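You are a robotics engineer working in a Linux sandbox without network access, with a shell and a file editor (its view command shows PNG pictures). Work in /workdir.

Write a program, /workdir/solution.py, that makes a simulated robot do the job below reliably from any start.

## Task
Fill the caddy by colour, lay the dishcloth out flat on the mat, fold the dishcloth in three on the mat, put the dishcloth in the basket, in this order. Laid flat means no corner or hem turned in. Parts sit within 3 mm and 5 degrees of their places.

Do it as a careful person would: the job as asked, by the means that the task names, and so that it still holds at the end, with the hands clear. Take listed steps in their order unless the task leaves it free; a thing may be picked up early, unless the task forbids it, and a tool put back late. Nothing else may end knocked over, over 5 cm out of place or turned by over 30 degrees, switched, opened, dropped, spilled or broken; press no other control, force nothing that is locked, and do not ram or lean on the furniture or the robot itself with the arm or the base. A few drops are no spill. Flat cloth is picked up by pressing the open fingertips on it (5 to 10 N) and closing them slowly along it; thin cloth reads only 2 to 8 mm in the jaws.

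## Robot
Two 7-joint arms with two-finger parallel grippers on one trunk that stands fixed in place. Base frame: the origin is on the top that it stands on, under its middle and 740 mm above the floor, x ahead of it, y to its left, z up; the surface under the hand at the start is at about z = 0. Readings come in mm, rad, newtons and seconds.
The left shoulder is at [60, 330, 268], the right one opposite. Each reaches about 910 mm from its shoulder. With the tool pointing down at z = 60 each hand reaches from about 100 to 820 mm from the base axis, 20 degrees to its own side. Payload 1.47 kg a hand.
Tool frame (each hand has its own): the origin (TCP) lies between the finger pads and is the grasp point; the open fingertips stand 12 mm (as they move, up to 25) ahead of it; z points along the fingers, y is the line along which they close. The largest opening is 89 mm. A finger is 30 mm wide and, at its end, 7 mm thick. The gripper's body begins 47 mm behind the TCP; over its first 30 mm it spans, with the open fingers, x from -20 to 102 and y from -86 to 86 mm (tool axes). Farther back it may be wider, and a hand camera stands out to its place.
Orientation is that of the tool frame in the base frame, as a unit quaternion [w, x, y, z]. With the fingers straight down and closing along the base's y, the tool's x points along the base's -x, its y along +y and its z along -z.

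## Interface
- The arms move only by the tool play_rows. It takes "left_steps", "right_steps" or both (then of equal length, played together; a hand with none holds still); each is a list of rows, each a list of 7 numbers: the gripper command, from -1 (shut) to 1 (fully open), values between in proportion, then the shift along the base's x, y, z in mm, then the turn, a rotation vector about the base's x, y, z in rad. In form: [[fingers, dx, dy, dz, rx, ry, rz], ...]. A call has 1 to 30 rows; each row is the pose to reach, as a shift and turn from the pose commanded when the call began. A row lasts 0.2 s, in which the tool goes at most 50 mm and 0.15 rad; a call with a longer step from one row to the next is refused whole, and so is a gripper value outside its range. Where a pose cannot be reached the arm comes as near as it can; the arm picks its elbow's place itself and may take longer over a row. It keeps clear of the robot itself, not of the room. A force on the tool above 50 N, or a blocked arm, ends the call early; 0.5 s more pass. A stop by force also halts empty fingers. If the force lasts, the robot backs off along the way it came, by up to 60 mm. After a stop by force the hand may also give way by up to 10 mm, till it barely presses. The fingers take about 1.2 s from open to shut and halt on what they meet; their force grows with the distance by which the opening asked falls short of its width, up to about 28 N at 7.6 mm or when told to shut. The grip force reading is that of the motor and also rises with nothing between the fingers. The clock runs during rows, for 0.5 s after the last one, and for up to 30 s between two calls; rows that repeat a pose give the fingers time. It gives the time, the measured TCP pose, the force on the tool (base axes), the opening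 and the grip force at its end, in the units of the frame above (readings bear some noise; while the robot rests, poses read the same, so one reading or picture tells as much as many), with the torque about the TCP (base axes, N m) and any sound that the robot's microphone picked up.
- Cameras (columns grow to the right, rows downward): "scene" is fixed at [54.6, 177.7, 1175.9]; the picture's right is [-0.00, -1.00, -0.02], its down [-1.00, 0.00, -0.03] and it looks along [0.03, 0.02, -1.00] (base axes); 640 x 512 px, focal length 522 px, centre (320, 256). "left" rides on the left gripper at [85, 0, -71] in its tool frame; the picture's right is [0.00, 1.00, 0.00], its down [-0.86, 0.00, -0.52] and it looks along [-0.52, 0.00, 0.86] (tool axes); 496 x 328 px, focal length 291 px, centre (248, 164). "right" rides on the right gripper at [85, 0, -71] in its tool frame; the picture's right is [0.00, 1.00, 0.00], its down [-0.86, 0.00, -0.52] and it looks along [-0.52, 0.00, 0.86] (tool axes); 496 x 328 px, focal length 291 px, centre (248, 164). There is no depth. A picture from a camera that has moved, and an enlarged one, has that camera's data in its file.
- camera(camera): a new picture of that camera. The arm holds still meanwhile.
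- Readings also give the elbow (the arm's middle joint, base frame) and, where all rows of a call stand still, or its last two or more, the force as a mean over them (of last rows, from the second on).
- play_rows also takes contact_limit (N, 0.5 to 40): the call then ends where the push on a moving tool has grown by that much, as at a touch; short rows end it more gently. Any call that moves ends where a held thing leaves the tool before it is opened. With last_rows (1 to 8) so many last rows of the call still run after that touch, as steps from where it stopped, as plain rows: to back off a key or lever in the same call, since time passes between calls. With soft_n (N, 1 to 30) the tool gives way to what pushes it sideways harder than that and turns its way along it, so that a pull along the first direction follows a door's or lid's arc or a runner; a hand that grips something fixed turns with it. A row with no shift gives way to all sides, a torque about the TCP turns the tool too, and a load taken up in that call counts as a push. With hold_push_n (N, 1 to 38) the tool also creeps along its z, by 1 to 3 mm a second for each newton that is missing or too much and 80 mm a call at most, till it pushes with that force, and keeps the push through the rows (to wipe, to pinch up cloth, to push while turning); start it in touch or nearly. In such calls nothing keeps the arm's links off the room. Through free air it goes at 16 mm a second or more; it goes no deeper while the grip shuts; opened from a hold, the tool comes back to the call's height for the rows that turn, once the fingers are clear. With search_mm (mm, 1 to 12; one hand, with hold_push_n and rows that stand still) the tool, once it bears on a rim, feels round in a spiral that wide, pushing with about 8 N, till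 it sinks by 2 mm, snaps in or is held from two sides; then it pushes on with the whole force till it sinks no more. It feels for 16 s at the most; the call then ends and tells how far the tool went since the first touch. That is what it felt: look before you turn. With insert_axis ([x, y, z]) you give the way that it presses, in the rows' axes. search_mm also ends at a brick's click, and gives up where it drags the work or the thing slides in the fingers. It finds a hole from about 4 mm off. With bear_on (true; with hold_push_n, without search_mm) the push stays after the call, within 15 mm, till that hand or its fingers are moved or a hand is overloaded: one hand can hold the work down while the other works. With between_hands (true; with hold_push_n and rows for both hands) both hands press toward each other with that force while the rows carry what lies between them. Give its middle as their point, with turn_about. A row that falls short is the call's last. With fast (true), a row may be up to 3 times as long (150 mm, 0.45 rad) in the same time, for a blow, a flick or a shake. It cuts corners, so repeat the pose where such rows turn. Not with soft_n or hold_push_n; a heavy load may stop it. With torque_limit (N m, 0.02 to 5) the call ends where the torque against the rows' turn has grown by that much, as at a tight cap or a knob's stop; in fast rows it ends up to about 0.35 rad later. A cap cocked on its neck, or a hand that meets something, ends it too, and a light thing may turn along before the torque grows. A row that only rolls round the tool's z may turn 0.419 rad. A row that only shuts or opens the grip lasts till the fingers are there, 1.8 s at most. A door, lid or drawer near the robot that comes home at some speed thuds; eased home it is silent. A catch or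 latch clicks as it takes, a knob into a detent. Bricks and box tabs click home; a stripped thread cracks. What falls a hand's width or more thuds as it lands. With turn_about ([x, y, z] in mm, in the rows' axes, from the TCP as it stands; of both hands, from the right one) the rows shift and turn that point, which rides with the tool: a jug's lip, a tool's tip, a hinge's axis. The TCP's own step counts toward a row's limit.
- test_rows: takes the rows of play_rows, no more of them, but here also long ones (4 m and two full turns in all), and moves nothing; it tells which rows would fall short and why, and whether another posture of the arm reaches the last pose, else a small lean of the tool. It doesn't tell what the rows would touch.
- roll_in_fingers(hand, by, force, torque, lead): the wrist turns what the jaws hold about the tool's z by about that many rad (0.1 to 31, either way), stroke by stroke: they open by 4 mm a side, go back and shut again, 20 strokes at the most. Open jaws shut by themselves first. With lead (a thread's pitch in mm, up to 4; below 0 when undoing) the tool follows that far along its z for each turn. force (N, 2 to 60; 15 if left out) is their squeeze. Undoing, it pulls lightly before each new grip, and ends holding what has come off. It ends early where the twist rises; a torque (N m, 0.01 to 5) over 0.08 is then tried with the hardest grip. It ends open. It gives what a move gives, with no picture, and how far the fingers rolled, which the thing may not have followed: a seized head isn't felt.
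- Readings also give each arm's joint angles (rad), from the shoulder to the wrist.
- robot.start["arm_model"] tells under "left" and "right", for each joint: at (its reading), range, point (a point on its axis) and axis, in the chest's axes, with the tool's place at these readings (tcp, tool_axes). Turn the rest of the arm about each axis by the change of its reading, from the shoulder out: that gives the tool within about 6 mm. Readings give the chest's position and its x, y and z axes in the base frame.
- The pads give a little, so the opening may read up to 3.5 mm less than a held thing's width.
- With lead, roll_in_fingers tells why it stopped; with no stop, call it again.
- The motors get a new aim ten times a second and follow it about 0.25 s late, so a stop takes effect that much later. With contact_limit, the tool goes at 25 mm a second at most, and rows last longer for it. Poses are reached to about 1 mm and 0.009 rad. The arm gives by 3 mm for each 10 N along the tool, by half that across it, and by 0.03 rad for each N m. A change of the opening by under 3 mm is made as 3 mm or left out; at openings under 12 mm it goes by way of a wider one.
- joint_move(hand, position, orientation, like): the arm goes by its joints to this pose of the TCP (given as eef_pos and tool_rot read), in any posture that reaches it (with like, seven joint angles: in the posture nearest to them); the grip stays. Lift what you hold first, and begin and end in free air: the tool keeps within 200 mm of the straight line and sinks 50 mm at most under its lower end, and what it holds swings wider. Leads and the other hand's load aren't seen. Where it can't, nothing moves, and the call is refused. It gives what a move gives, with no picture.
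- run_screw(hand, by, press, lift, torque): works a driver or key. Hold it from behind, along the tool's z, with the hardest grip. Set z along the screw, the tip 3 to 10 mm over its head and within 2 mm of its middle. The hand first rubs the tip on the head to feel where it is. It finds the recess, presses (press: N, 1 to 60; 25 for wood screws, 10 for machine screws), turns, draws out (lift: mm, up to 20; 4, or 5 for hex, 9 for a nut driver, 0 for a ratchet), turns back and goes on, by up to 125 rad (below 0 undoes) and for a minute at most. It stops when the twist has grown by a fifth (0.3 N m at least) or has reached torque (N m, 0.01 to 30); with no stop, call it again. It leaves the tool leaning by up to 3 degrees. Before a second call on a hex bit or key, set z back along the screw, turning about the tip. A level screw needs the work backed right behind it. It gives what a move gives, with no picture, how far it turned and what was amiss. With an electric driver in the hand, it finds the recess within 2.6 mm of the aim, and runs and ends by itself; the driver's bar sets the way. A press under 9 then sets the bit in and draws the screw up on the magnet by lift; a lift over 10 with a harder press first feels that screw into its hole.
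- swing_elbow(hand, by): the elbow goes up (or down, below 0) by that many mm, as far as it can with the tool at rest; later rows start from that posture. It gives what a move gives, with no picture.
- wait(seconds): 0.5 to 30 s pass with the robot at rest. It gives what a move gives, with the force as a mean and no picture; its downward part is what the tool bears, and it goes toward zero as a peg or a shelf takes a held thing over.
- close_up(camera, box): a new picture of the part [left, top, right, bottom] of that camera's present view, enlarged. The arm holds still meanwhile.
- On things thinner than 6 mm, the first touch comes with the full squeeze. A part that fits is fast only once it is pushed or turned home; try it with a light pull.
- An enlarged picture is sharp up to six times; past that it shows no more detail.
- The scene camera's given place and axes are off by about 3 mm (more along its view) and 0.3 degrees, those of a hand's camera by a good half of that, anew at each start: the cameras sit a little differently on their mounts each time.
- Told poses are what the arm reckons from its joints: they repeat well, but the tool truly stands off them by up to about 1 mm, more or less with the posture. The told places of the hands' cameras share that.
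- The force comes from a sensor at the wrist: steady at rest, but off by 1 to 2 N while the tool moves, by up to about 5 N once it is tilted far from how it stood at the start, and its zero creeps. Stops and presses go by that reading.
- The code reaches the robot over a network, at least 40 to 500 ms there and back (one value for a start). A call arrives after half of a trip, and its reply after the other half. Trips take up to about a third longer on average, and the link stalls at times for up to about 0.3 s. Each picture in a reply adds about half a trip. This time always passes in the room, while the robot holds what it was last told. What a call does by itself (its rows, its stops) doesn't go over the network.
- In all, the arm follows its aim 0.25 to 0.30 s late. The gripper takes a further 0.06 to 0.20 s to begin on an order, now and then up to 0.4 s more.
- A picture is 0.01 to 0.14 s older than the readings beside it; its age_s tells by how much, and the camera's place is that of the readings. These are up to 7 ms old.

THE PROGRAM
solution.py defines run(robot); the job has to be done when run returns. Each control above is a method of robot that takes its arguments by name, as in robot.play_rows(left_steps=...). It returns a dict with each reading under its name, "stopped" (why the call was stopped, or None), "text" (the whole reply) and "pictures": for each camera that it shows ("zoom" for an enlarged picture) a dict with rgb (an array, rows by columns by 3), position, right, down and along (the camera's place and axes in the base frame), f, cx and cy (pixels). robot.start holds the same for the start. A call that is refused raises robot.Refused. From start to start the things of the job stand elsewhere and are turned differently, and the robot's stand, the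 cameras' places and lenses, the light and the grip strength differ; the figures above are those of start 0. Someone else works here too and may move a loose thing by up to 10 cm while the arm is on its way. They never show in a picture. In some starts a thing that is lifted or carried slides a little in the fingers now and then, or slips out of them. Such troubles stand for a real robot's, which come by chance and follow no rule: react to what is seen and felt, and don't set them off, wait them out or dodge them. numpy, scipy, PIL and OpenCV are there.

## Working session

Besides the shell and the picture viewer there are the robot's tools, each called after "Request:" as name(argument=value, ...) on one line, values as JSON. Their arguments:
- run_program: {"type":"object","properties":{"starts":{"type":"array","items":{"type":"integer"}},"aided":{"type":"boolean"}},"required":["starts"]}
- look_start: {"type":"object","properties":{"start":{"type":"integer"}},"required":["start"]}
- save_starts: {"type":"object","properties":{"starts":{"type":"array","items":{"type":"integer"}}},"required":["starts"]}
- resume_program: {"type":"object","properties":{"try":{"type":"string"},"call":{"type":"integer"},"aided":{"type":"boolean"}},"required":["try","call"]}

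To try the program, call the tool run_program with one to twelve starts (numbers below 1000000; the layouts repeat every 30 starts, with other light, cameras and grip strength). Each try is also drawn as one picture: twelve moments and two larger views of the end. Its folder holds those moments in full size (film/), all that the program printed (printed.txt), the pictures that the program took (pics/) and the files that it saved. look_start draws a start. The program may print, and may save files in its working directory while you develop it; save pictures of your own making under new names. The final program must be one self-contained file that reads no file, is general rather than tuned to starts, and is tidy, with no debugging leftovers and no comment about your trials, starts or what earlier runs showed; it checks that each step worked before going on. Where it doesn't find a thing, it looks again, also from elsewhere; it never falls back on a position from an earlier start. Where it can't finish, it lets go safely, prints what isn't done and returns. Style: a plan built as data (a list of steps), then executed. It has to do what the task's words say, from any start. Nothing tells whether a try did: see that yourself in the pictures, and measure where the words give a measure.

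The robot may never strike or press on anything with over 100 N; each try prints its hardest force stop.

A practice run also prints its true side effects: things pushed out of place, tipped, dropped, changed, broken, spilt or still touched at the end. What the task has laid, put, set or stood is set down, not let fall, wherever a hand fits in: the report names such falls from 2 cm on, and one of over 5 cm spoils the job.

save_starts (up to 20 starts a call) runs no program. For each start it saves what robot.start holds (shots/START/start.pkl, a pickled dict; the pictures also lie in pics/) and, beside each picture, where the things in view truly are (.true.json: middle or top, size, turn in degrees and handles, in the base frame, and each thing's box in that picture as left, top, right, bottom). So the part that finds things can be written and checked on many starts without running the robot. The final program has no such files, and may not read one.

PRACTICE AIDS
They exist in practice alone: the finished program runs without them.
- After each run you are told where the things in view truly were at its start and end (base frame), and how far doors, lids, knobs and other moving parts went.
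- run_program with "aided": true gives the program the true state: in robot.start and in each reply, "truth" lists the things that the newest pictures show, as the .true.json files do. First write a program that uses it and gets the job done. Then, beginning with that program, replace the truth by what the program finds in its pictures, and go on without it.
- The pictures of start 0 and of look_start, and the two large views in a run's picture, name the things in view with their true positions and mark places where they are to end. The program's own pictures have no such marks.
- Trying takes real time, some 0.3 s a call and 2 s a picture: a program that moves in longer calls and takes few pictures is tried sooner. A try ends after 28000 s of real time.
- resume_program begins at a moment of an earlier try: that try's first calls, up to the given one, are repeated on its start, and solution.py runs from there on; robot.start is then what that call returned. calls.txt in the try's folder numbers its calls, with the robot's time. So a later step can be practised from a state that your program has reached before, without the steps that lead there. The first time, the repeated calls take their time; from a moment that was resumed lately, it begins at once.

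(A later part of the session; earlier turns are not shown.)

Request:
run_program(starts=[0,1,2,3,4,5,6,7], aided=true)

```text
start 0: the program ran to its end; ended at 24 s after 12 calls; force stops 0; side effects: none; picture: runs/010_start0/film.png
truly, at the start (base frame, mm): mint tin middle [223.0, -126.0, 36.0], turned 129.0 degrees; assam tin middle [440.0, -123.0, 36.0], turned 40.0 degrees; rooibos tin middle [100.0, -140.0, 36.0], turned 160.0 degrees; camomile tin middle [358.0, -137.0, 36.0], turned 84.0 degrees; jasmine tin middle [293.0, -125.0, 36.0], turned 100.0 degrees; dishcloth middle [304.0, 585.0, 23.0], its own corners [[164.0, 529.0, 9.0], [412.0, 515.0, 13.0], [444.0, 644.0, 9.0], [193.0, 675.0, 9.0]], 32% lying open; mat top [280.0, 180.0, 3.0], turned 90.0 degrees; cloth basket top [278.0, 593.0, 8.0], turned 80.0 degrees; basket middle [278.0, 593.0, 21.0], turned 80.0 degrees; tea caddy middle [295.0, -225.0, 14.0], turned 90.0 degrees
truly, at the end (base frame, mm): mint tin middle [223.0, -126.0, 36.0], turned 129.0 degrees; assam tin middle [440.0, -123.0, 36.0], turned 40.0 degrees; rooibos tin middle [100.0, -140.0, 36.0], turned 160.0 degrees; camomile tin middle [358.0, -137.0, 36.0], turned 84.0 degrees; jasmine tin middle [293.0, -125.0, 36.0], turned 100.0 degrees; dishcloth middle [418.0, 201.0, 0.0], its own corners [[368.0, 378.0, 4.0], [419.0, -22.0, 4.0], [506.0, 101.0, -118.0], [389.0, 440.0, 3.0]], 56% lying open; mat top [280.0, 180.0, 3.0], turned 90.0 degrees; basket middle [278.0, 593.0, 21.0], turned 80.0 degrees
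pinch left [401. 533.] yaw -10 w 40 z 35.5 gaps 3.5 2.4 2.4 t 11.6
SHORT right [318. 170. 410.   0. -21.   0.] [319.  158.9 406.7  -0.1 -20.4   0. ] [ 0.8  0.8  0.5  0.5 -0.   2.1 -1.9]
survey [[368, 378, 4], [419, -22, 4], [506, 101, -118], [389, 440, 3]] sides [403. 194. 378.  65.] open 0.56 top 33.0
free [(1, np.float64(-0.54))]

start 1: the program ran to its end; ended at 29 s after 12 calls; force stops 0; side effects: none; picture: runs/010_start1/film.png
truly, at the start (base frame, mm): mint tin middle [225.0, -135.0, 36.0], turned 129.0 degrees; assam tin middle [433.0, -124.0, 36.0], turned 53.0 degrees; rooibos tin middle [91.0, -122.0, 36.0], turned 154.0 degrees; camomile tin middle [355.0, -127.0, 36.0], turned 84.0 degrees; jasmine tin middle [290.0, -114.0, 36.0], turned 96.0 degrees; dishcloth middle [280.0, 585.0, 23.0], its own corners [[148.0, 512.0, 9.0], [396.0, 528.0, 13.0], [411.0, 660.0, 9.0], [159.0, 660.0, 9.0]], 32% lying open; mat top [280.0, 180.0, 3.0], turned 90.0 degrees; cloth basket top [254.0, 589.0, 8.0], turned 87.0 degrees; basket middle [254.0, 589.0, 21.0], turned 87.0 degrees; tea caddy middle [295.0, -225.0, 14.0], turned 90.0 degrees
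truly, at the end (base frame, mm): mint tin middle [225.0, -135.0, 36.0], turned 129.0 degrees; assam tin middle [433.0, -124.0, 36.0], turned 53.0 degrees; rooibos tin middle [91.0, -122.0, 36.0], turned 154.0 degrees; camomile tin middle [355.0, -127.0, 36.0], turned 84.0 degrees; jasmine tin middle [290.0, -114.0, 36.0], turned 96.0 degrees; dishcloth middle [339.0, 227.0, 6.0], its own corners [[304.0, 402.0, 4.0], [334.0, -4.0, 4.0], [526.0, 121.0, -9.0], [327.0, 473.0, 1.0]], 68% lying open; mat top [280.0, 180.0, 3.0], turned 90.0 degrees; basket middle [254.0, 589.0, 21.0], turned 87.0 degrees
pinch left [383. 545.] yaw -3 w 40 z 35.8 gaps 8.8 2.4 2.4 t 17.3
SHORT right [318. 170. 410.   0. -21.   0.] [319.3 158.8 407.7  -0.1 -20.3   0.1] [ 0.9  0.8  0.2  0.4  0.2  2.2 -2. ]
survey [[304, 402, 4], [334, -4, 4], [526, 121, -9], [327, 473, 1]] sides [407. 229. 404.  75.] open 0.68 top 37.0
free []

start 2: the program ran to its end; ended at 26 s after 12 calls; force stops 0; side effects: none; picture: runs/010_start2/film.png
truly, at the start (base frame, mm): mint tin middle [222.0, -125.0, 36.0], turned 125.0 degrees; assam tin middle [437.0, -134.0, 36.0], turned 47.0 degrees; rooibos tin middle [99.0, -135.0, 36.0], turned 158.0 degrees; camomile tin middle [365.0, -145.0, 36.0], turned 90.0 degrees; jasmine tin middle [291.0, -129.0, 36.0], turned 105.0 degrees; dishcloth middle [264.0, 593.0, 23.0], its own corners [[139.0, 510.0, 9.0], [384.0, 547.0, 13.0], [388.0, 680.0, 9.0], [137.0, 658.0, 9.0]], 32% lying open; cloth basket top [237.0, 595.0, 8.0], turned 92.0 degrees; basket middle [237.0, 595.0, 21.0], turned 92.0 degrees; tea caddy middle [295.0, -225.0, 14.0], turned 90.0 degrees
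truly, at the end (base frame, mm): mint tin middle [222.0, -125.0, 36.0], turned 125.0 degrees; assam tin middle [437.0, -134.0, 36.0], turned 47.0 degrees; rooibos tin middle [99.0, -135.0, 36.0], turned 158.0 degrees; camomile tin middle [365.0, -145.0, 36.0], turned 90.0 degrees; jasmine tin middle [291.0, -129.0, 36.0], turned 105.0 degrees; dishcloth middle [357.0, 308.0, 8.0], its own corners [[287.0, 478.0, 1.0], [382.0, 85.0, 4.0], [508.0, 231.0, -52.0], [310.0, 529.0, 25.0]], 64% lying open; mat top [280.0, 180.0, 3.0], turned 90.0 degrees; cloth basket top [237.0, 595.0, 8.0], turned 92.0 degrees; basket middle [237.0, 595.0, 21.0], turned 92.0 degrees
pinch left [369. 563.] yaw 2 w 40 z 35.7 gaps 2.3 2.3 2.3 t 13.3
SHORT right [318. 170. 410.   0. -21.   0.] [318.9 159.1 406.   -0.1 -20.3  -0.2] [ 0.9  0.8  0.3  0.4  0.2  2.1 -2. ]
survey [[287, 478, 1], [382, 85, 4], [508, 231, -52], [310, 529, 25]] sides [404. 201. 366.  61.] open 0.64 top 43.0
free []

start 3: the program ran to its end; ended at 25 s after 12 calls; force stops 0; side effects: none; picture: runs/010_start3/film.png
truly, at the start (base frame, mm): mint tin middle [222.0, -125.0, 36.0], turned 125.0 degrees; assam tin middle [451.0, -119.0, 36.0], turned 44.0 degrees; rooibos tin middle [102.0, -137.0, 36.0], turned 159.0 degrees; camomile tin middle [365.0, -124.0, 36.0], turned 72.0 degrees; jasmine tin middle [294.0, -116.0, 36.0], turned 90.0 degrees; dishcloth middle [298.0, 605.0, 23.0], its own corners [[174.0, 520.0, 9.0], [419.0, 561.0, 13.0], [421.0, 694.0, 9.0], [170.0, 668.0, 9.0]], 32% lying open; mat top [280.0, 180.0, 3.0], turned 90.0 degrees; cloth basket top [271.0, 607.0, 8.0], turned 93.0 degrees; basket middle [271.0, 607.0, 21.0], turned 93.0 degrees; tea caddy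 middle [295.0, -225.0, 14.0], turned 90.0 degrees
truly, at the end (base frame, mm): mint tin middle [222.0, -125.0, 36.0], turned 125.0 degrees; assam tin middle [451.0, -119.0, 36.0], turned 44.0 degrees; rooibos tin middle [102.0, -137.0, 36.0], turned 159.0 degrees; camomile tin middle [365.0, -124.0, 36.0], turned 72.0 degrees; jasmine tin middle [294.0, -116.0, 36.0], turned 90.0 degrees; dishcloth middle [292.0, 217.0, 9.0], its own corners [[275.0, 395.0, 4.0], [255.0, -13.0, 4.0], [390.0, 165.0, 4.0], [310.0, 457.0, 1.0]], 62% lying open; mat top [280.0, 180.0, 3.0], turned 90.0 degrees; cloth basket top [271.0, 607.0, 8.0], turned 93.0 degrees; basket middle [271.0, 607.0, 21.0], turned 93.0 degrees
pinch left [404. 576.] yaw 3 w 40 z 35.4 gaps 2.3 2.3 2.3 t 12.9
SHORT right [318. 170. 410.   0. -21.   0.] [318.9 159.3 406.3   0.2 -20.3  -0. ] [ 0.9  0.8  0.2  0.4  0.2  2.1 -2. ]
survey [[275, 395, 4], [255, -13, 4], [390, 165, 4], [310, 457, 1]] sides [408. 223. 303.  71.] open 0.62 top 36.0
free [(1, np.float64(-0.01))]

start 4: the program ran to its end; ended at 32 s after 12 calls; force stops 0; side effects: none; picture: runs/010_start4/film.png
truly, at the start (base frame, mm): mint tin middle [225.0, -129.0, 36.0], turned 122.0 degrees; assam tin middle [441.0, -131.0, 36.0], turned 35.0 degrees; rooibos tin middle [132.0, -139.0, 36.0], turned 164.0 degrees; camomile tin middle [373.0, -130.0, 36.0], turned 74.0 degrees; jasmine tin middle [311.0, -120.0, 36.0], turned 96.0 degrees; dishcloth middle [286.0, 562.0, 23.0], its own corners [[160.0, 481.0, 9.0], [406.0, 513.0, 13.0], [412.0, 646.0, 9.0], [161.0, 629.0, 9.0]], 32% lying open; mat top [280.0, 180.0, 3.0], turned 90.0 degrees; cloth basket top [260.0, 565.0, 8.0], turned 91.0 degrees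; basket middle [260.0, 565.0, 21.0], turned 91.0 degrees; tea caddy middle [295.0, -225.0, 14.0], turned 90.0 degrees
truly, at the end (base frame, mm): mint tin middle [225.0, -129.0, 36.0], turned 122.0 degrees; assam tin middle [441.0, -131.0, 36.0], turned 35.0 degrees; rooibos tin middle [132.0, -139.0, 36.0], turned 164.0 degrees; camomile tin middle [373.0, -130.0, 36.0], turned 74.0 degrees; jasmine tin middle [311.0, -120.0, 36.0], turned 96.0 degrees; dishcloth middle [409.0, 196.0, 4.0], its own corners [[331.0, 368.0, 4.0], [420.0, -26.0, 4.0], [498.0, 99.0, -103.0], [369.0, 432.0, 5.0]], 57% lying open; mat top [280.0, 180.0, 3.0], turned 90.0 degrees; cloth basket top [260.0, 565.0, 8.0], turned 91.0 degrees; basket middle [260.0, 565.0, 21.0], turned 91.0 degrees
pinch left [392. 529.] yaw 1 w 40 z 35.7 gaps 3.0 3.0 3.0 t 17.8
SHORT right [318. 170. 410.   0. -21.   0.] [318.6 159.2 406.2   0.1 -20.4  -0.1] [ 0.8  0.8  0.4  0.4  0.1  2.1 -2. ]
survey [[331, 368, 4], [420, -26, 4], [498, 99, -103], [369, 432, 5]] sides [404. 182. 373.  74.] open 0.57 top 37.0
free []

start 5: the program ran to its end; ended at 28 s after 12 calls; force stops 0; side effects: none; picture: runs/010_start5/film.png
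truly, at the start (base frame, mm): mint tin middle [222.0, -122.0, 36.0], turned 128.0 degrees; assam tin middle [435.0, -123.0, 36.0], turned 44.0 degrees; rooibos tin middle [113.0, -135.0, 36.0], turned 165.0 degrees; camomile tin middle [361.0, -123.0, 36.0], turned 69.0 degrees; jasmine tin middle [288.0, -120.0, 36.0], turned 89.0 degrees; dishcloth middle [225.0, 587.0, 23.0], its own corners [[100.0, 503.0, 9.0], [345.0, 540.0, 13.0], [349.0, 674.0, 9.0], [98.0, 652.0, 9.0]], 32% lying open; mat top [280.0, 180.0, 3.0], turned 90.0 degrees; cloth basket top [198.0, 589.0, 8.0], turned 92.0 degrees; basket middle [198.0, 589.0, 21.0], turned 92.0 degrees; tea caddy middle [295.0, -225.0, 14.0], turned 90.0 degrees
truly, at the end (base frame, mm): mint tin middle [222.0, -122.0, 36.0], turned 128.0 degrees; assam tin middle [435.0, -123.0, 36.0], turned 44.0 degrees; rooibos tin middle [113.0, -135.0, 36.0], turned 165.0 degrees; camomile tin middle [361.0, -123.0, 36.0], turned 69.0 degrees; jasmine tin middle [288.0, -120.0, 36.0], turned 89.0 degrees; dishcloth middle [328.0, 219.0, 7.0], its own corners [[276.0, 395.0, 4.0], [329.0, -7.0, 4.0], [522.0, 123.0, -4.0], [305.0, 465.0, 1.0]], 68% lying open; mat top [280.0, 180.0, 3.0], turned 90.0 degrees; cloth basket top [198.0, 589.0, 8.0], turned 92.0 degrees; basket middle [198.0, 589.0, 21.0], turned 92.0 degrees
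pinch left [330. 556.] yaw 2 w 40 z 35.9 gaps 3.5 2.9 2.9 t 15.8
SHORT right [318. 170. 410.   0. -21.   0.] [319.4 158.9 406.8   0.  -20.4   0. ] [ 0.9  0.8  0.3  0.4  0.1  2.2 -2. ]
survey [[276, 395, 4], [329, -7, 4], [522, 123, -4], [305, 465, 1]] sides [405. 233. 405.  76.] open 0.68 top 35.0
free []

start 6: the program ran to its end; ended at 27 s after 12 calls; force stops 0; side effects: none; picture: runs/010_start6/film.png
truly, at the start (base frame, mm): mint tin middle [222.0, -125.0, 36.0], turned 125.0 degrees; assam tin middle [445.0, -128.0, 36.0], turned 51.0 degrees; rooibos tin middle [139.0, -134.0, 36.0], turned 157.0 degrees; camomile tin middle [369.0, -125.0, 36.0], turned 65.0 degrees; jasmine tin middle [293.0, -134.0, 36.0], turned 101.0 degrees; dishcloth middle [253.0, 607.0, 23.0], its own corners [[153.0, 495.0, 9.0], [382.0, 591.0, 13.0], [353.0, 721.0, 9.0], [115.0, 638.0, 9.0]], 32% lying open; cloth basket top [227.0, 602.0, 8.0], turned 106.0 degrees; basket middle [227.0, 602.0, 21.0], turned 106.0 degrees; tea caddy middle [295.0, -225.0, 14.0], turned 90.0 degrees
truly, at the end (base frame, mm): mint tin middle [222.0, -125.0, 36.0], turned 125.0 degrees; assam tin middle [445.0, -128.0, 36.0], turned 51.0 degrees; rooibos tin middle [139.0, -134.0, 36.0], turned 157.0 degrees; camomile tin middle [369.0, -125.0, 36.0], turned 65.0 degrees; jasmine tin middle [293.0, -134.0, 36.0], turned 101.0 degrees; dishcloth middle [354.0, 313.0, 5.0], its own corners [[273.0, 477.0, 1.0], [382.0, 88.0, 4.0], [524.0, 233.0, -51.0], [321.0, 518.0, 45.0]], 67% lying open; mat top [280.0, 180.0, 3.0], turned 90.0 degrees; cloth basket top [227.0, 602.0, 8.0], turned 106.0 degrees; basket middle [227.0, 602.0, 21.0], turned 106.0 degrees
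pinch left [364. 603.] yaw 16 w 40 z 35.1 gaps 3.6 2.8 2.8 t 15.7
SHORT right [318. 170. 410.   0. -21.   0.] [319.2 159.5 407.5  -0.1 -20.4   0.4] [ 0.9  0.8  0.2  0.4  0.2  2.2 -2. ]
survey [[273, 477, 1], [382, 88, 4], [524, 233, -51], [321, 518, 45]] sides [404. 210. 363.  77.] open 0.67 top 45.0
free []

start 7: the program ran to its end; ended at 30 s after 12 calls; force stops 0; side effects: none; picture: runs/010_start7/film.png
truly, at the start (base frame, mm): mint tin middle [222.0, -125.0, 36.0], turned 125.0 degrees; assam tin middle [440.0, -130.0, 36.0], turned 47.0 degrees; rooibos tin middle [104.0, -138.0, 36.0], turned -179.0 degrees; camomile tin middle [371.0, -134.0, 36.0], turned 77.0 degrees; jasmine tin middle [311.0, -125.0, 36.0], turned 92.0 degrees; dishcloth middle [308.0, 573.0, 23.0], its own corners [[173.0, 508.0, 9.0], [421.0, 510.0, 13.0], [444.0, 641.0, 9.0], [192.0, 655.0, 9.0]], 32% lying open; mat top [280.0, 180.0, 3.0], turned 90.0 degrees; cloth basket top [282.0, 579.0, 8.0], turned 84.0 degrees; basket middle [282.0, 579.0, 21.0], turned 84.0 degrees
truly, at the end (base frame, mm): mint tin middle [222.0, -125.0, 36.0], turned 125.0 degrees; assam tin middle [440.0, -130.0, 36.0], turned 47.0 degrees; rooibos tin middle [104.0, -138.0, 36.0], turned -179.0 degrees; camomile tin middle [371.0, -134.0, 36.0], turned 77.0 degrees; jasmine tin middle [311.0, -125.0, 36.0], turned 92.0 degrees; dishcloth middle [290.0, 217.0, 10.0], its own corners [[269.0, 395.0, 4.0], [253.0, -14.0, 4.0], [376.0, 171.0, 4.0], [303.0, 455.0, 2.0]], 60% lying open; mat top [280.0, 180.0, 3.0], turned 90.0 degrees; cloth basket top [282.0, 579.0, 8.0], turned 84.0 degrees; basket middle [282.0, 579.0, 21.0], turned 84.0 degrees
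pinch left [409. 527.] yaw -6 w 40 z 36.1 gaps 4.3 3.2 3.2 t 17.1
SHORT right [318. 170. 410.   0. -21.   0.] [318.2 159.6 406.5   0.  -20.1  -0.1] [ 0.9  0.8  0.3  0.4  0.1  2.1 -2. ]
survey [[269, 395, 4], [253, -14, 4], [376, 171, 4], [303, 455, 2]] sides [409. 222. 293.  69.] open 0.6 top 35.0
free []
```

```bash
cd /workdir; ls; ls dev runs | head -100; cat dev/lib1.py
```

```text
dev
pics
runs
shots
solution.py
start0
dev:
col.py
e1.py
e2.py
e3.py
e4.py
e5.py
e6.py
e7.py
kin.py
lib0.py
lib1.py
m0.png
m1.png
m2.png
mont.py
sp1.py
t.png
tile.py
tv.py
vis.py
wall.py

runs:
003_start0
004_start0
005_start0
006_start0
006_start1
006_start3
006_start5
007_start1
007_start3
008_start0
008_start1
008_start3
008_start5
009_start0
010_start0
010_start1
010_start2
010_start3
010_start4
010_start5
010_start6
010_start7
import math, pickle, time
import numpy as np, cv2
from scipy.spatial.transform import Rotation as Rot
np.set_printoptions(precision=1, suppress=True, linewidth=200)
DOWN = Rot.from_quat([0, 1, 0, 0])
def rot_of(q): return Rot.from_quat([q[1], q[2], q[3], q[0]])
def unit(deg): return np.array([math.cos(math.radians(deg)), math.sin(math.radians(deg))])
def rot_pose(P):
    """P = x y z yaw leanx leany (deg; the fingers point toward the lean)"""
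    return Rot.from_rotvec(np.radians([P[5], -P[4], 0])) * Rot.from_euler('z', P[3], degrees=True) * DOWN
def pose(xy, z, yaw=-180, lean=(0, 0)): return np.array([xy[0], xy[1], z, yaw, lean[0], lean[1]], float)
def gcmd(mm): return float(np.clip(mm / 89 * 2 - 1, -1, 1))
def look(xy, h, yaw=-180):
    u = unit(yaw)
    return pose(np.array(xy) + u * 36.3, h - 104.6, yaw, -31 * u)
BASE={'left':np.array([60,330.]),'right':np.array([60,-330.])}
def azim(h,xy):
    d=np.array(xy[:2])-BASE[h]; return math.degrees(math.atan2(d[1],d[0]))
def need_lean(h,xy,z):
    d=np.array(xy[:2])-BASE[h]; r=np.linalg.norm(d)
    for lam in range(0,50,2):
        a=math.radians(lam); rw=r+247*math.sin(a)-76*math.cos(a); zw=z+247*math.cos(a)+76*math.sin(a)-268
        if rw>=np.interp(zw,[20,150],[175,245]): break
    if lam==0:
        for lam in range(0,-50,-2):
            a=math.radians(lam); rw=r+247*math.sin(a)-76*math.cos(a); zw=z+247*math.cos(a)+76*math.sin(a)-268
            if math.hypot(rw,zw)<610: break
    return -d/r*lam
def free(h,xy,z,yaw): return pose(xy,z,yaw,need_lean(h,xy,z))
def wall_gap(model,h,q):
    m=model[h]; R=np.eye(3); t=np.zeros(3); pts=[]
    for i in range(4):
        p=np.array(m['point'][i]); a=np.array(m['axis'][i]); pts.append(R@p+t); ax=R@a
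        Ri=Rot.from_rotvec(a*(q[i]-m['at'][i])).as_matrix(); t=R@(p-Ri@p)+t; R=R@Ri
    ax=ax*(1 if h=='left' else -1); rr=48*math.sqrt(max(0,1-ax[0]**2))
    return min(pts[2][0]-34,pts[3][0]-rr,pts[3][0]+120*ax[0]-rr)+193
class Bot:
    def __init__(s, robot):
        s.r = robot; s.last = dict(robot.start); s.model=robot.start.get('arm_model') or MODEL
        s.grip = {h: (1.0 if s.last[h+'_finger_gap']>80 else -1.0 if s.last[h+'_finger_gap']<12 else gcmd(s.last[h+'_finger_gap'])) for h in ('left','right')}
        q=lambda h: s.last[h+'_joint angles'][6]
        s.yaw = {'left': -150+math.degrees(q('left')), 'right': -130-math.degrees(q('right'))}
    def take(s, rep):
        s.last.update(rep)
        for h in s.yaw:
            s.yaw[h]=s.pose(h)[3]
            if s.model and h+'_joint angles' in rep:
                w=wall_gap(s.model,h,s.joints(h))
                if w<30: print('WALL',h,round(w),s.pose(h),s.joints(h))
        return rep
    def pos(s, h): return np.array(s.last[h + '_eef_pos'], float)
    def rot(s, h): return rot_of(s.last[h + '_tool_rot'])
    def pose(s, h):
        R = s.rot(h); z = R.apply([0, 0, 1.]); n = np.hypot(z[0], z[1])
        lean = z[:2] / max(n, 1e-9) * math.degrees(math.atan2(n, -z[2]))
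        x = (Rot.from_rotvec(np.radians([lean[1], -lean[0], 0])).inv() * R).apply([-1., 0, 0])
        yaw = math.degrees(math.atan2(x[1], x[0])); yaw += 360 * round((s.yaw[h] - yaw) / 360)
        return np.r_[s.pos(h), yaw, lean]
    def force(s, h): return np.array(s.last[h + '_contact_force'], float)
    def gap(s, h): return s.last[h + '_finger_gap']
    def joints(s,h): return np.array(s.last[h+'_joint angles'])
    def path(s, ways, step=44, hold=0, grip=None, **kw):
        """ways: hand -> list of poses (same count)"""
        cur = {h: s.pose(h) for h in ways}; rows = {h: [] for h in ways}
        for k in range(len(next(iter(ways.values())))):
            n = 1
            for h in ways:
                d = ways[h][k] - cur[h]
                n = max(n, math.ceil(np.linalg.norm(d[:3]) / step), math.ceil(np.linalg.norm(d[3:]) / 7.5))
            for h in ways:
                rows[h] += [cur[h] + (ways[h][k] - cur[h]) * i / n for i in range(1, n + 1)]; cur[h] = ways[h][k]
        for h in ways:
            rows[h] += [rows[h][-1]] * hold
            if grip is not None: s.grip[h] = gcmd(grip)
        N = len(rows[h])
        for a in range(0, N, 30):
            args = {}
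            for h in ways:
                p0, r0 = s.pos(h), s.rot(h)
                args[h + '_steps'] = [[s.grip[h], *map(float, P[:3] - p0), *map(float, (rot_pose(P) * r0.inv()).as_rotvec())] for P in rows[h][a:a + 30]]
            rep = s.r.play_rows(**args, **kw)
            for h in ways: s.yaw[h]=rows[h][a:a+30][-1 if not rep['stopped'] else len(rows[h][a:a+30])//2][3]
            s.take(rep)
            if rep['stopped']:
                if 'as much as was asked' not in rep['stopped']: print('STOP', rep['stopped'])
                return rep
        for h in ways:
            e=np.linalg.norm(s.pos(h)-ways[h][-1][:3])
            if e>6: print('SHORT',h,ways[h][-1],s.pose(h),s.joints(h))
        return rep
    def go(s, h, *P, **kw): return s.path({h: list(P)}, **kw)
    def go2(s, L, R, **kw): return s.path({'left': [L], 'right': [R]}, **kw)
    def pic(s, cam, name=None, box=None):
        rep = s.take(s.r.close_up(camera=cam, box=box) if box else s.r.camera(camera=cam))
        p = rep['pictures']['zoom' if box else cam]
        if name:
            pickle.dump((p, rep.get('truth')), open(name + '.pkl', 'wb')); cv2.imwrite(name + '.png', p['rgb'][..., ::-1])
        return p
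    def thing(s,n):
        for t in (s.last.get('truth') or []):
            if isinstance(t,dict) and t['name']==n: return t
    def cloth(s): return s.thing('dishcloth')
    def st(s, h, tag=''):
        print(tag, 't=%.1f'%s.last['time'], h, s.pose(h), 'F', s.force(h), 'gap', s.gap(h), 'gf', s.last[h+'_grip_force'])
    def still(s, hs, gs, **kw):
        hs = [hs] if isinstance(hs,str) else hs
        rep = s.take(s.r.play_rows(**{h+'_steps': [[gcmd(g),0,0,0,0,0,0] for g in gs] for h in hs}, **kw))
        for h in hs: s.grip[h]=gcmd(gs[-1])
        if rep['stopped']: print('STOP', rep['stopped'])
        return rep
    def pinch(s, h, xy, z, yaw, lean=(0,0), width=40, push=7, n=6):
        """xy: where the fingertips meet the surface"""
        ax=rot_pose(pose(xy,0,yaw,lean)).apply([0,0,1.])
        tip=np.r_[xy,z+15*math.sin(math.radians(np.hypot(*lean)))]
        P=lambda d: pose((tip-ax*d)[:2],(tip-ax*d)[2],yaw,lean)
        s.go(h, P(90), grip=width)
        s.go(h, P(np.interp(width,[40,60,75,89],[29,27,23,17])))
        s.still(h, [width]*3, hold_push_n=push)
        s.still(h, list(np.linspace(width, 0, n+1)[1:]), hold_push_n=push); g=s.gap(h); zz=s.pos(h)[2]
        s.go(h, up(s.pose(h),6), hold=2); g2=s.gap(h)
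        s.go(h, up(s.pose(h),25))
        print('pinch',h,np.round(xy),'yaw',round(yaw),'w',width,'z',zz,'gaps',g,g2,s.gap(h),'t',s.last['time'])
        return s.gap(h)>0.6
    def corners(s):
        c=s.cloth(); 
        return np.array(c['own_corners']) if c else None
    def show(s, tag):
        c=s.cloth()
        if c:
            C=np.array(c['own_corners']); print(tag, C.astype(int).tolist(), 'sides', np.linalg.norm(C-np.roll(C,-1,0),axis=1).round(0), 'open', c['lies_open'], 'top', c['top_z'])
        else: print(tag,'no truth')
def up(P,dz): 
    Q=P.copy(); Q[2]+=dz; return Q

STARTS={521.9: 0, 514.4: 1, 703.4: 2, 442.9: 3, 481.8: 4, 502.4: 5, 405.6: 6, 466.8: 7, 487.8: 8, 507.9: 9, 397.3: 10, 434.5: 11, 453.2: 12, 489.1: 13, 402.0: 14, 451.6: 15, 538.0: 16, 505.7: 17, 413.3: 18, 617.0: 19, 479.9: 20, 555.4: 21, 445.4: 22, 615.6: 23, 480.9: 24, 600.9: 25, 407.9: 26, 439.7: 27, 487.6: 28, 412.1: 29}
def which(robot): return STARTS.get(round(robot.start['pictures']['scene']['f'],1))

MODEL={'left': {'at': [-1.0184, -0.4859, 0.53041, 2.16543, 0.2419, 1.40866, 2.56127], 'range': [[-3.05433, 3.05433], [-2.02458, 2.05949], [-3.05433, 3.05433], [-0.05236, 3.15905], [-3.05433, 3.05433], [-1.65806, 3.10669], [-3.05433, 3.05433]], 'point': [[60.0, 330.0, 0.0], [60.0, 330.0, 0.0], [-11.8, 213.5, 259.1], [31.8, 233.7, 280.3], [334.9, 410.0, 299.1], [334.9, 410.0, 299.1], [398.5, 451.6, 202.1]], 'axis': [[0.0, 0.0, -1.0], [-0.8513, 0.5247, 0.0], [0.245, 0.3975, -0.8843], [-0.4996, 0.8334, 0.2362], [-0.8255, -0.5407, 0.1617], [-0.5479, 0.8365, -0.0002], [0.0002, 0.0003, 1.0]], 'slides': [False, False, False, False, False, False, False], 'tcp': [398.5, 451.6, 52.3], 'tool_axes': [[-1.0, 0.0005, 0.0002], [0.0005, 1.0, -0.0003], [-0.0002, -0.0003, -1.0]]}, 'right': {'at': [0.33807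, 0.13945, 0.59341, 1.54863, -0.07889, 1.4776, -2.20662], 'range': [[-3.05433, 3.05433], [-2.02458, 2.05949], [-3.05433, 3.05433], [-0.05236, 3.15905], [-3.05433, 3.05433], [-1.65806, 3.10669], [-3.05433, 3.05433]], 'point': [[60.0, -330.0, 0.0], [60.0, -330.0, 0.0], [98.4, -316.5, 290.2], [129.3, -274.5, 284.1], [341.1, 2.0, 329.1], [341.1, 2.0, 329.1], [386.4, 63.0, 232.1]], 'axis': [[0.0, 0.0, 1.0], [-0.3317, 0.9434, 0.0], [0.1311, 0.0461, 0.9903], [-0.7975, 0.5983, 0.0777], [0.5917, 0.8007, -0.0932], [-0.8043, 0.5943, -0.0007], [0.0005, -0.0006, -1.0]], 'slides': [False, False, False, False, False, False, False], 'tcp': [386.4, 62.9, 82.3], 'tool_axes': [[-1.0, 0.0005, -0.0005], [0.0005, 1.0, -0.0006], [0.0005, -0.0006, -1.0]]}}
```

```bash
cd /workdir; cat dev/vis.py; cat dev/sp1.py; cat dev/tile.py dev/tv.py
```

```text
from scipy import ndimage as ndi

def project(pic, pts):
    d = np.asarray(pts, float) - pic['position']
    depth = np.maximum(d @ pic['along'], 1e-6)
    return np.stack([pic['cx'] + pic['f'] * (d @ pic['right']) / depth,
                     pic['cy'] + pic['f'] * (d @ pic['down']) / depth], -1)

def chroma(rgb):
    logs = np.log(cv2.GaussianBlur(np.asarray(rgb, np.float32), (0, 0), 0.7) + 4)
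    return logs[..., 0] - logs[..., 1], logs[..., 1] - logs[..., 2]

def colour_cast(rgb, old=(0, 0)):
    a, b = chroma(rgb)
    green = (a < -0.2) & (a > -0.65) & (rgb[..., 1] > 40)
    if green.mean() < 0.04: return old
    return float(np.median(a[green])) + 0.42, float(np.median(b[green])) - 0.26

def disc(r): return cv2.getStructuringElement(cv2.MORPH_ELLIPSE, (2 * int(r) + 1,) * 2)
def opened(m, r): return cv2.morphologyEx(m.astype(np.uint8), cv2.MORPH_OPEN, disc(r)) > 0
def closed(m, r): return cv2.morphologyEx(m.astype(np.uint8), cv2.MORPH_CLOSE, disc(r)) > 0
def grown(m, r): return cv2.dilate(m.astype(np.uint8), disc(r)) > 0

def finger_mask(pic):
    """The hand's own fingers: near-black blobs that come in from the picture's lower edge."""
    rgb = cv2.GaussianBlur(np.asarray(pic['rgb'], np.float32), (0, 0), 1.5)
    v = rgb.max(2); a, b = chroma(rgb)
    low = (np.arange(v.shape[0])[:, None] - pic['cy']) / pic['f'] > 0.08
    dark = opened((v < 0.36 * np.percentile(v, 90)) & low & (a > -0.2) & (a < 0.5), 3)
    lab, n = ndi.label(dark)
    return grown(np.isin(lab, np.unique(lab[-1][lab[-1] > 0])), 4)

class Plan:
    """A picture redrawn as a plan view of the plane at height z. Rows run along x, columns along y."""
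    def __init__(s, pic, box, z, cast=(0, 0)):
        s.origin, s.z, s.pic = np.array([box[0], box[2]], float), z, pic
        x, y = np.meshgrid(np.arange(box[0], box[1], 1.0), np.arange(box[2], box[3], 1.0), indexing='ij')
        s.x, s.y = x, y
        uv = project(pic, np.dstack([x, y, np.full(x.shape, z)])).astype(np.float32) - 0.5
        h, w = pic['rgb'].shape[:2]
        warp = lambda im: cv2.remap(np.asarray(im, np.float32), uv[..., 0], uv[..., 1], cv2.INTER_LINEAR)
        s.seen = (uv[..., 0] > 0) & (uv[..., 0] < w - 1) & (uv[..., 1] > 0) & (uv[..., 1] < h - 1) & (warp(finger_mask(pic)) < 0.5)
        s.rgb = warp(pic['rgb'])
        a, b = chroma(pic['rgb'])
        s.a, s.b = warp(a) - cast[0], warp(b) - cast[1]
    def world(s, rc): return s.origin + np.asarray(rc, float)
    def px(s, xy): return np.asarray(xy, float) - s.origin

def cloth_mask(P):
    b = cv2.GaussianBlur(P.b, (0, 0), 1.0)
    like = P.seen & (P.a > -0.2) & (b < 0.125 + 0.13 * np.clip(P.a, 0, 1.2)) & (b > -0.12)
    reddish = like & (P.a > 0.2)
    rim = P.seen & (P.a > -0.17) & grown(like, 2) & grown(P.a < -0.3, 3)
    like = opened(closed(like | rim, 1) & grown(opened(reddish, 2), 26), 1)
    lab, n = ndi.label(like)
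    if not n: return like
    pale = like & (P.a < 0.45)
    k = 1 + np.argmax(np.minimum(ndi.sum(reddish, lab, range(1, n + 1)), ndi.sum(pale, lab, range(1, n + 1))))
    return ndi.binary_fill_holes(lab == k)

def outline(mask):
    smooth = cv2.GaussianBlur(mask.astype(np.float32), (0, 0), 1.0) > 0.5
    cs = cv2.findContours(smooth.astype(np.uint8), cv2.RETR_EXTERNAL, cv2.CHAIN_APPROX_NONE)[0]
    if not cs: return np.zeros((0, 2))
    c = max(cs, key=len)[:, 0, ::-1].astype(float)
    if len(c) < 60: return np.zeros((0, 2))
    c = ndi.gaussian_filter1d(c, 1.2, axis=0, mode='wrap'); c = np.vstack([c, c[:1]])
    t = np.r_[0, np.cumsum(np.linalg.norm(np.diff(c, axis=0), axis=1))]
    at = np.arange(0, t[-1], 1.0)
    return np.stack([np.interp(at, t, c[:, 0]), np.interp(at, t, c[:, 1])], 1)

def cross(u, v): return u[..., 0] * v[..., 1] - u[..., 1] * v[..., 0]

def cloth_corners(P, mask, sharpest=128):
    c = outline(mask); n = len(c); out = []
    if n < 100: return out
    back, fore = np.roll(c, 18, 0) - c, np.roll(c, -18, 0) - c
    sense = np.sign(cross(c, np.roll(c, -1, 0)).sum())
    ang = np.degrees(np.arctan2(sense * cross(fore, back), (fore * back).sum(1))) % 360
    red = cv2.GaussianBlur(np.log(P.rgb[..., 1] + 40), (0, 0), 1.0)
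    gx, gy = np.gradient(red); gz = (gx + 1j * gy) * ~grown(~mask, 4); weight = np.abs(gz) ** 2
    blind = grown(~P.seen, 4); blind[[0, 1, -2, -1]] = True; blind[:, [0, 1, -2, -1]] = True
    for i in np.flatnonzero((ang == ndi.minimum_filter1d(ang, 25, mode='wrap')) & (ang < sharpest)):
        near = c[(i + np.arange(-22, 23)) % n].round().astype(int)
        if blind[near[:, 0], near[:, 1]].any(): continue
        dirs, mids, wobble = [], [], 0
        for sgn in (-1, 1):
            q = c[(i + sgn * np.arange(4, 26)) % n]; m = q.mean(0)
            e = np.linalg.svd(q - m)[2][0]; e = e * np.sign(e @ (q[-1] - q[0]))
            dirs.append(e); mids.append(m); wobble = max(wobble, np.abs(cross(q - m, e)).max())
        angle = math.degrees(math.acos(np.clip(dirs[0] @ dirs[1], -1, 1)))
        inward = dirs[0] + dirs[1]; inward /= max(np.linalg.norm(inward), 1e-6)
        tip = mids[0] + dirs[0] * cross(mids[1] - mids[0], dirs[1]) / cross(dirs[0], dirs[1]) if 25 < angle < 150 else c[i]
        blunt = np.linalg.norm(tip - c[i])
        if blunt > 9: tip = c[i]
        patch = np.hypot(P.x - P.world(tip)[0], P.y - P.world(tip)[1]) < 46
        w = weight[patch]; turn = np.angle(gz[patch]) - math.atan2(inward[1], inward[0]) - math.pi / 4
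        square = float((w * np.cos(4 * turn)).sum() / max(w.sum(), 1e-6))
        score = square - max(0, abs(angle - 90) - 8) / 50 - max(0, wobble - 1) / 5 - max(0, blunt - 3.5) / 12
        out.append(dict(tip=P.world(tip), inward=inward, sides=dirs, angle=angle, square=square, wobble=wobble, blunt=blunt, score=score, at=i, round=n))
    return out

def draw(P, mask, corners, truth=None):
    im = np.clip(P.rgb * (170 / max(np.percentile(P.rgb, 90), 1)), 0, 255).astype(np.uint8)[..., ::-1].copy()
    im[~P.seen] //= 2
    if mask is not None:
        c = outline(mask).round().astype(int); im[c[:, 0], c[:, 1]] = (0, 255, 255)
    for k in corners:
        p = P.px(k['tip'])
        for e in k['sides']: cv2.line(im, tuple(p[::-1].round().astype(int)), tuple((p + 25 * e)[::-1].round().astype(int)), (255, 0, 0), 1)
        cv2.putText(im, '%.2f' % k['score'], tuple((p - 14 * k['inward'] + [5, -18])[::-1].round().astype(int)), 0, 0.45, (255, 255, 255) if k['score'] > 0.4 else (0, 0, 0), 1)
    for q in (truth if truth is not None else []):
        cv2.circle(im, tuple(P.px(q[:2])[::-1].round().astype(int)), 3, (255, 0, 255), 1)
    return im
import random, itertools
HANDS=('left','right')
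def ang(v): return math.degrees(math.atan2(v[1],v[0]))
def fit_yaw(h,yaw,xy):
    az=azim(h,xy); return (yaw-az)%360-360+az
class X(Bot):
    cast={'left':(0,0),'right':(0,0)}; k=0
    def plan(s,h,box,z=5,tag='',zoom=None):
        s.k+=1; p=s.pic(h,f'{s.k:02d}{tag}',zoom); s.cast[h]=colour_cast(p['rgb'],s.cast[h])
        P=Plan(p,box,z,s.cast[h]); m=cloth_mask(P); K=cloth_corners(P,m)
        cv2.imwrite(f'v{s.k:02d}{tag}.png',draw(P,m,K,s.corners())); return P,m,K
    def survey(s):
        s.go2(pose((380,540),200,-90 if s.yaw['left']>-170 else -200),pose((318,170),410,0,(-21,0)),grip=89)
        r=s.plan('right',(80,510,-130,460),tag='s'); s.show('survey'); return r
    def yaw_for(s,h,xy,phi):
        best=None
        for y in (phi-90,phi+90):
            y=fit_yaw(h,y,xy); cam=np.array(xy)-95*unit(y)
            c=abs(y-azim(h,xy)+180)/180+(5 if np.linalg.norm(cam-BASE['left'])<150 else 0)+(5 if cam[1]<-85 else 0)
            if best is None or c<best[0]: best=(c,y)
        return best[1]
    def take_corner(s,h,K,tries=4):
        for t in range(tries):
            kind=random.choice(['diag','diag','cross','edge']); width=random.choice([30,45]); push=random.choice([5,8])
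            def where(K):
                a=ang(K['inward'])
                if kind=='diag': return K['tip']+K['inward']*(width/2+9),a
                if kind=='cross': return K['tip']+K['inward']*28,a+90
                return K['tip']+unit(a+45)*(width/2+4)+unit(a-45)*15,a+45
            p,phi=where(K); yaw=s.yaw_for(h,p,phi)
            s.go(h,free(h,p,170,yaw),free(h,p,105,yaw),grip=width)
            P,m,Ks=s.plan(h,(p[0]-110,p[0]+110,p[1]-110,p[1]+110),tag=h[0])
            Ks=[k for k in Ks if np.linalg.norm(k['tip']-K['tip'])<35]
            if Ks: K=max(Ks,key=lambda k:k['score'])
            p,phi=where(K); yaw+=(phi-90-yaw+90)%180-90
            print(kind,'push',push,'score %.2f'%K['score'],end=' ')
            if s.pinch(h,p,3,yaw,need_lean(h,p,30),width=width,push=push,n=width//6):
                s.k+=1; s.pic(h,f'{s.k:02d}g'); return yaw-ang(K['inward'])
            s.still(h,[width])
        return None
    def spread(s,KL,KR):
        off={}
        for h,K in (('right',KR),('left',KL)):
            off[h]=s.take_corner(h,K)
            if off[h] is None: return False
        mid=(s.pos('left')+s.pos('right'))/2; d=min(np.linalg.norm(s.pos('left')-s.pos('right')),330); d=max(d,190)
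        yl=fit_yaw('left',off['left']-135,(380,300)); yr=fit_yaw('right',off['right']+135,(380,0))
        s.path({'left':[free('left',s.pos('left')[:2],150,s.yaw['left']),free('left',(390,130+d/2),330,yl)],'right':[free('right',s.pos('right')[:2],150,s.yaw['right']),free('right',(390,130-d/2),330,yr)]})
        for k in range(4):
            L,R=s.pose('left'),s.pose('right')
            if L[1]-130>130-R[1]: R[1]-=100; rep=s.go('right',R,step=5,contact_limit=2.5)
            else: L[1]+=100; rep=s.go('left',L,step=5,contact_limit=2.5)
            if rep['stopped']: break
        span=s.pos('left')[1]-s.pos('right')[1]; print('span',span,s.force('left'),s.force('right'),'yaws',round(yl),round(yr),'gaps',s.gap('left'),s.gap('right'))
        s.show('hang'); span-=8
        if span>290:
            y0=-40; y1=y0+span
            s.path({'left':[pose((200,y1),315,yl,(-42,0)),pose((180,y1),275,yl,(-42,0)),pose((425,y1),50,yl),pose((440,y1),32,yl)],
                    'right':[pose((200,y0),315,yr,(-10,0)),pose((180,y0),275,yr,(-10,0)),pose((425,y0),50,yr),pose((440,y0),32,yr)]},step=30)
        else:
            x1=440; x0=x1-span; yl2=yl+90 if yl<-150 else yl-270; yr2=yr+90 if yr<-70 else yr-270
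            s.path({'left':[free('left',(280,150),430,(yl+yl2)/2),free('left',(x0,-70),430,yl2),free('left',(x0,-80),400,yl2),free('left',(x0,100),230,yl2),free('left',(x0,295),50,yl2),free('left',(x0,310),32,yl2)],
                    'right':[free('right',(280+span*.7,150-span*.7),430,(yr+yr2)/2),free('right',(x1,-70),430,yr2),free('right',(x1,-80),400,yr2),free('right',(x1,100),230,yr2),free('right',(x1,295),50,yr2),free('right',(x1,310),32,yr2)]},step=30)
        s.k+=1; s.pic('left',f'{s.k:02d}el'); s.pic('right',f'{s.k:02d}er')
        s.still(HANDS,[12,30])
        s.go2(*[free(h,s.pos(h)[:2],130,s.yaw[h]) for h in HANDS])
        return True
def run(robot):
    b = X(robot); v=which(robot)
    C=b.corners(); yb=b.thing('basket')['yaw']-90
    u=unit(yb); w=unit(yb+90)
    b.go2(pose(C[1][:2],200,yb),pose((380,-260),300,0))
    p=C[1][:2]-14*u+16*w
    if not b.pinch('left',p,8,yb,n=4): return
    T=[(440,-20),(350,0),(400,90),(270,-10)][v%4]
    b.go('left',pose(p+[20,-30],120,yb),pose((430,380),110,-60),pose((T[0],T[1]+60),50,-90),pose(T,32,-90),step=35)
    b.still('left',[30]); b.go('left',up(b.pose('left'),120))
    for it in range(3):
        P,m,K=b.survey(); C=b.corners()
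        idx=[int(np.argmin(np.linalg.norm(C[:,:2]-k['tip'],axis=1))) for k in K]
        ok=[(i,k) for i,k in zip(idx,K) if np.linalg.norm(C[i,:2]-k['tip'])<15 and k['tip'][1]<420 and np.linalg.norm(k['tip']-BASE['left'])>150]
        print('free',[(i,round(k['score'],2)) for i,k in ok])
        pairs=[(k1['score']+k2['score']+(2 if {i,j} in ({0,1},{2,3}) else 1 if (i+j)%2 else 0)+(k1['tip'][0]+k2['tip'][0])/500,n,k1,k2) for n,((i,k1),(j,k2)) in enumerate(itertools.combinations(ok,2)) if i!=j and np.linalg.norm(k1['tip']-k2['tip'])>160]
        if not pairs or it==2: break
        _,_,k1,k2=max(pairs)
        if k1['tip'][1]<k2['tip'][1]: k1,k2=k2,k1
        if not b.spread(k1,k2): break
import sys,cv2,numpy as np,os
def tile(files,cols=2,scale=1.0,out='dev/t.png'):
    ims=[]
    for f in files:
        im=cv2.imread(f) if isinstance(f,str) else f
        im=cv2.resize(im,None,fx=scale,fy=scale,interpolation=cv2.INTER_CUBIC if scale>1 else cv2.INTER_AREA)
        if isinstance(f,str): cv2.putText(im,os.path.basename(f)[:-4],(3,14),0,0.5,(0,255,255),1)
        ims.append(im)
    h=max(i.shape[0] for i in ims); w=max(i.shape[1] for i in ims)
    rows=-(-len(ims)//cols)
    M=np.zeros((rows*h,cols*w,3),np.uint8)
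    for k,i in enumerate(ims):
        M[(k//cols)*h:(k//cols)*h+i.shape[0],(k%cols)*w:(k%cols)*w+i.shape[1]]=i
    cv2.imwrite(out,M)
if __name__=='__main__':
    tile(sys.argv[3:],int(sys.argv[1]),float(sys.argv[2]))
import pickle,numpy as np,cv2,glob,sys,math
exec(open('dev/vis.py').read())
sys.path.insert(0,'dev'); from tile import tile
ims=[]
for f in sys.argv[1:]:
    p,t=pickle.load(open(f,'rb'))
    C=[x for x in (t or []) if x['name']=='dishcloth']; C=np.array(C[0]['own_corners']) if C else None
    box=(80,510,-130,460) if p['position'][1]<400 else (40,500,300,800)
    P=Plan(p,box,5,colour_cast(p['rgb'])); m=cloth_mask(P); ims.append(draw(P,m,cloth_corners(P,m),C))
tile(ims,3,1)
```

```bash
cd /workdir; python3 dev/tile.py 3 1 runs/010_start[0-5]/v01s.png
```

```text
(no output)
```

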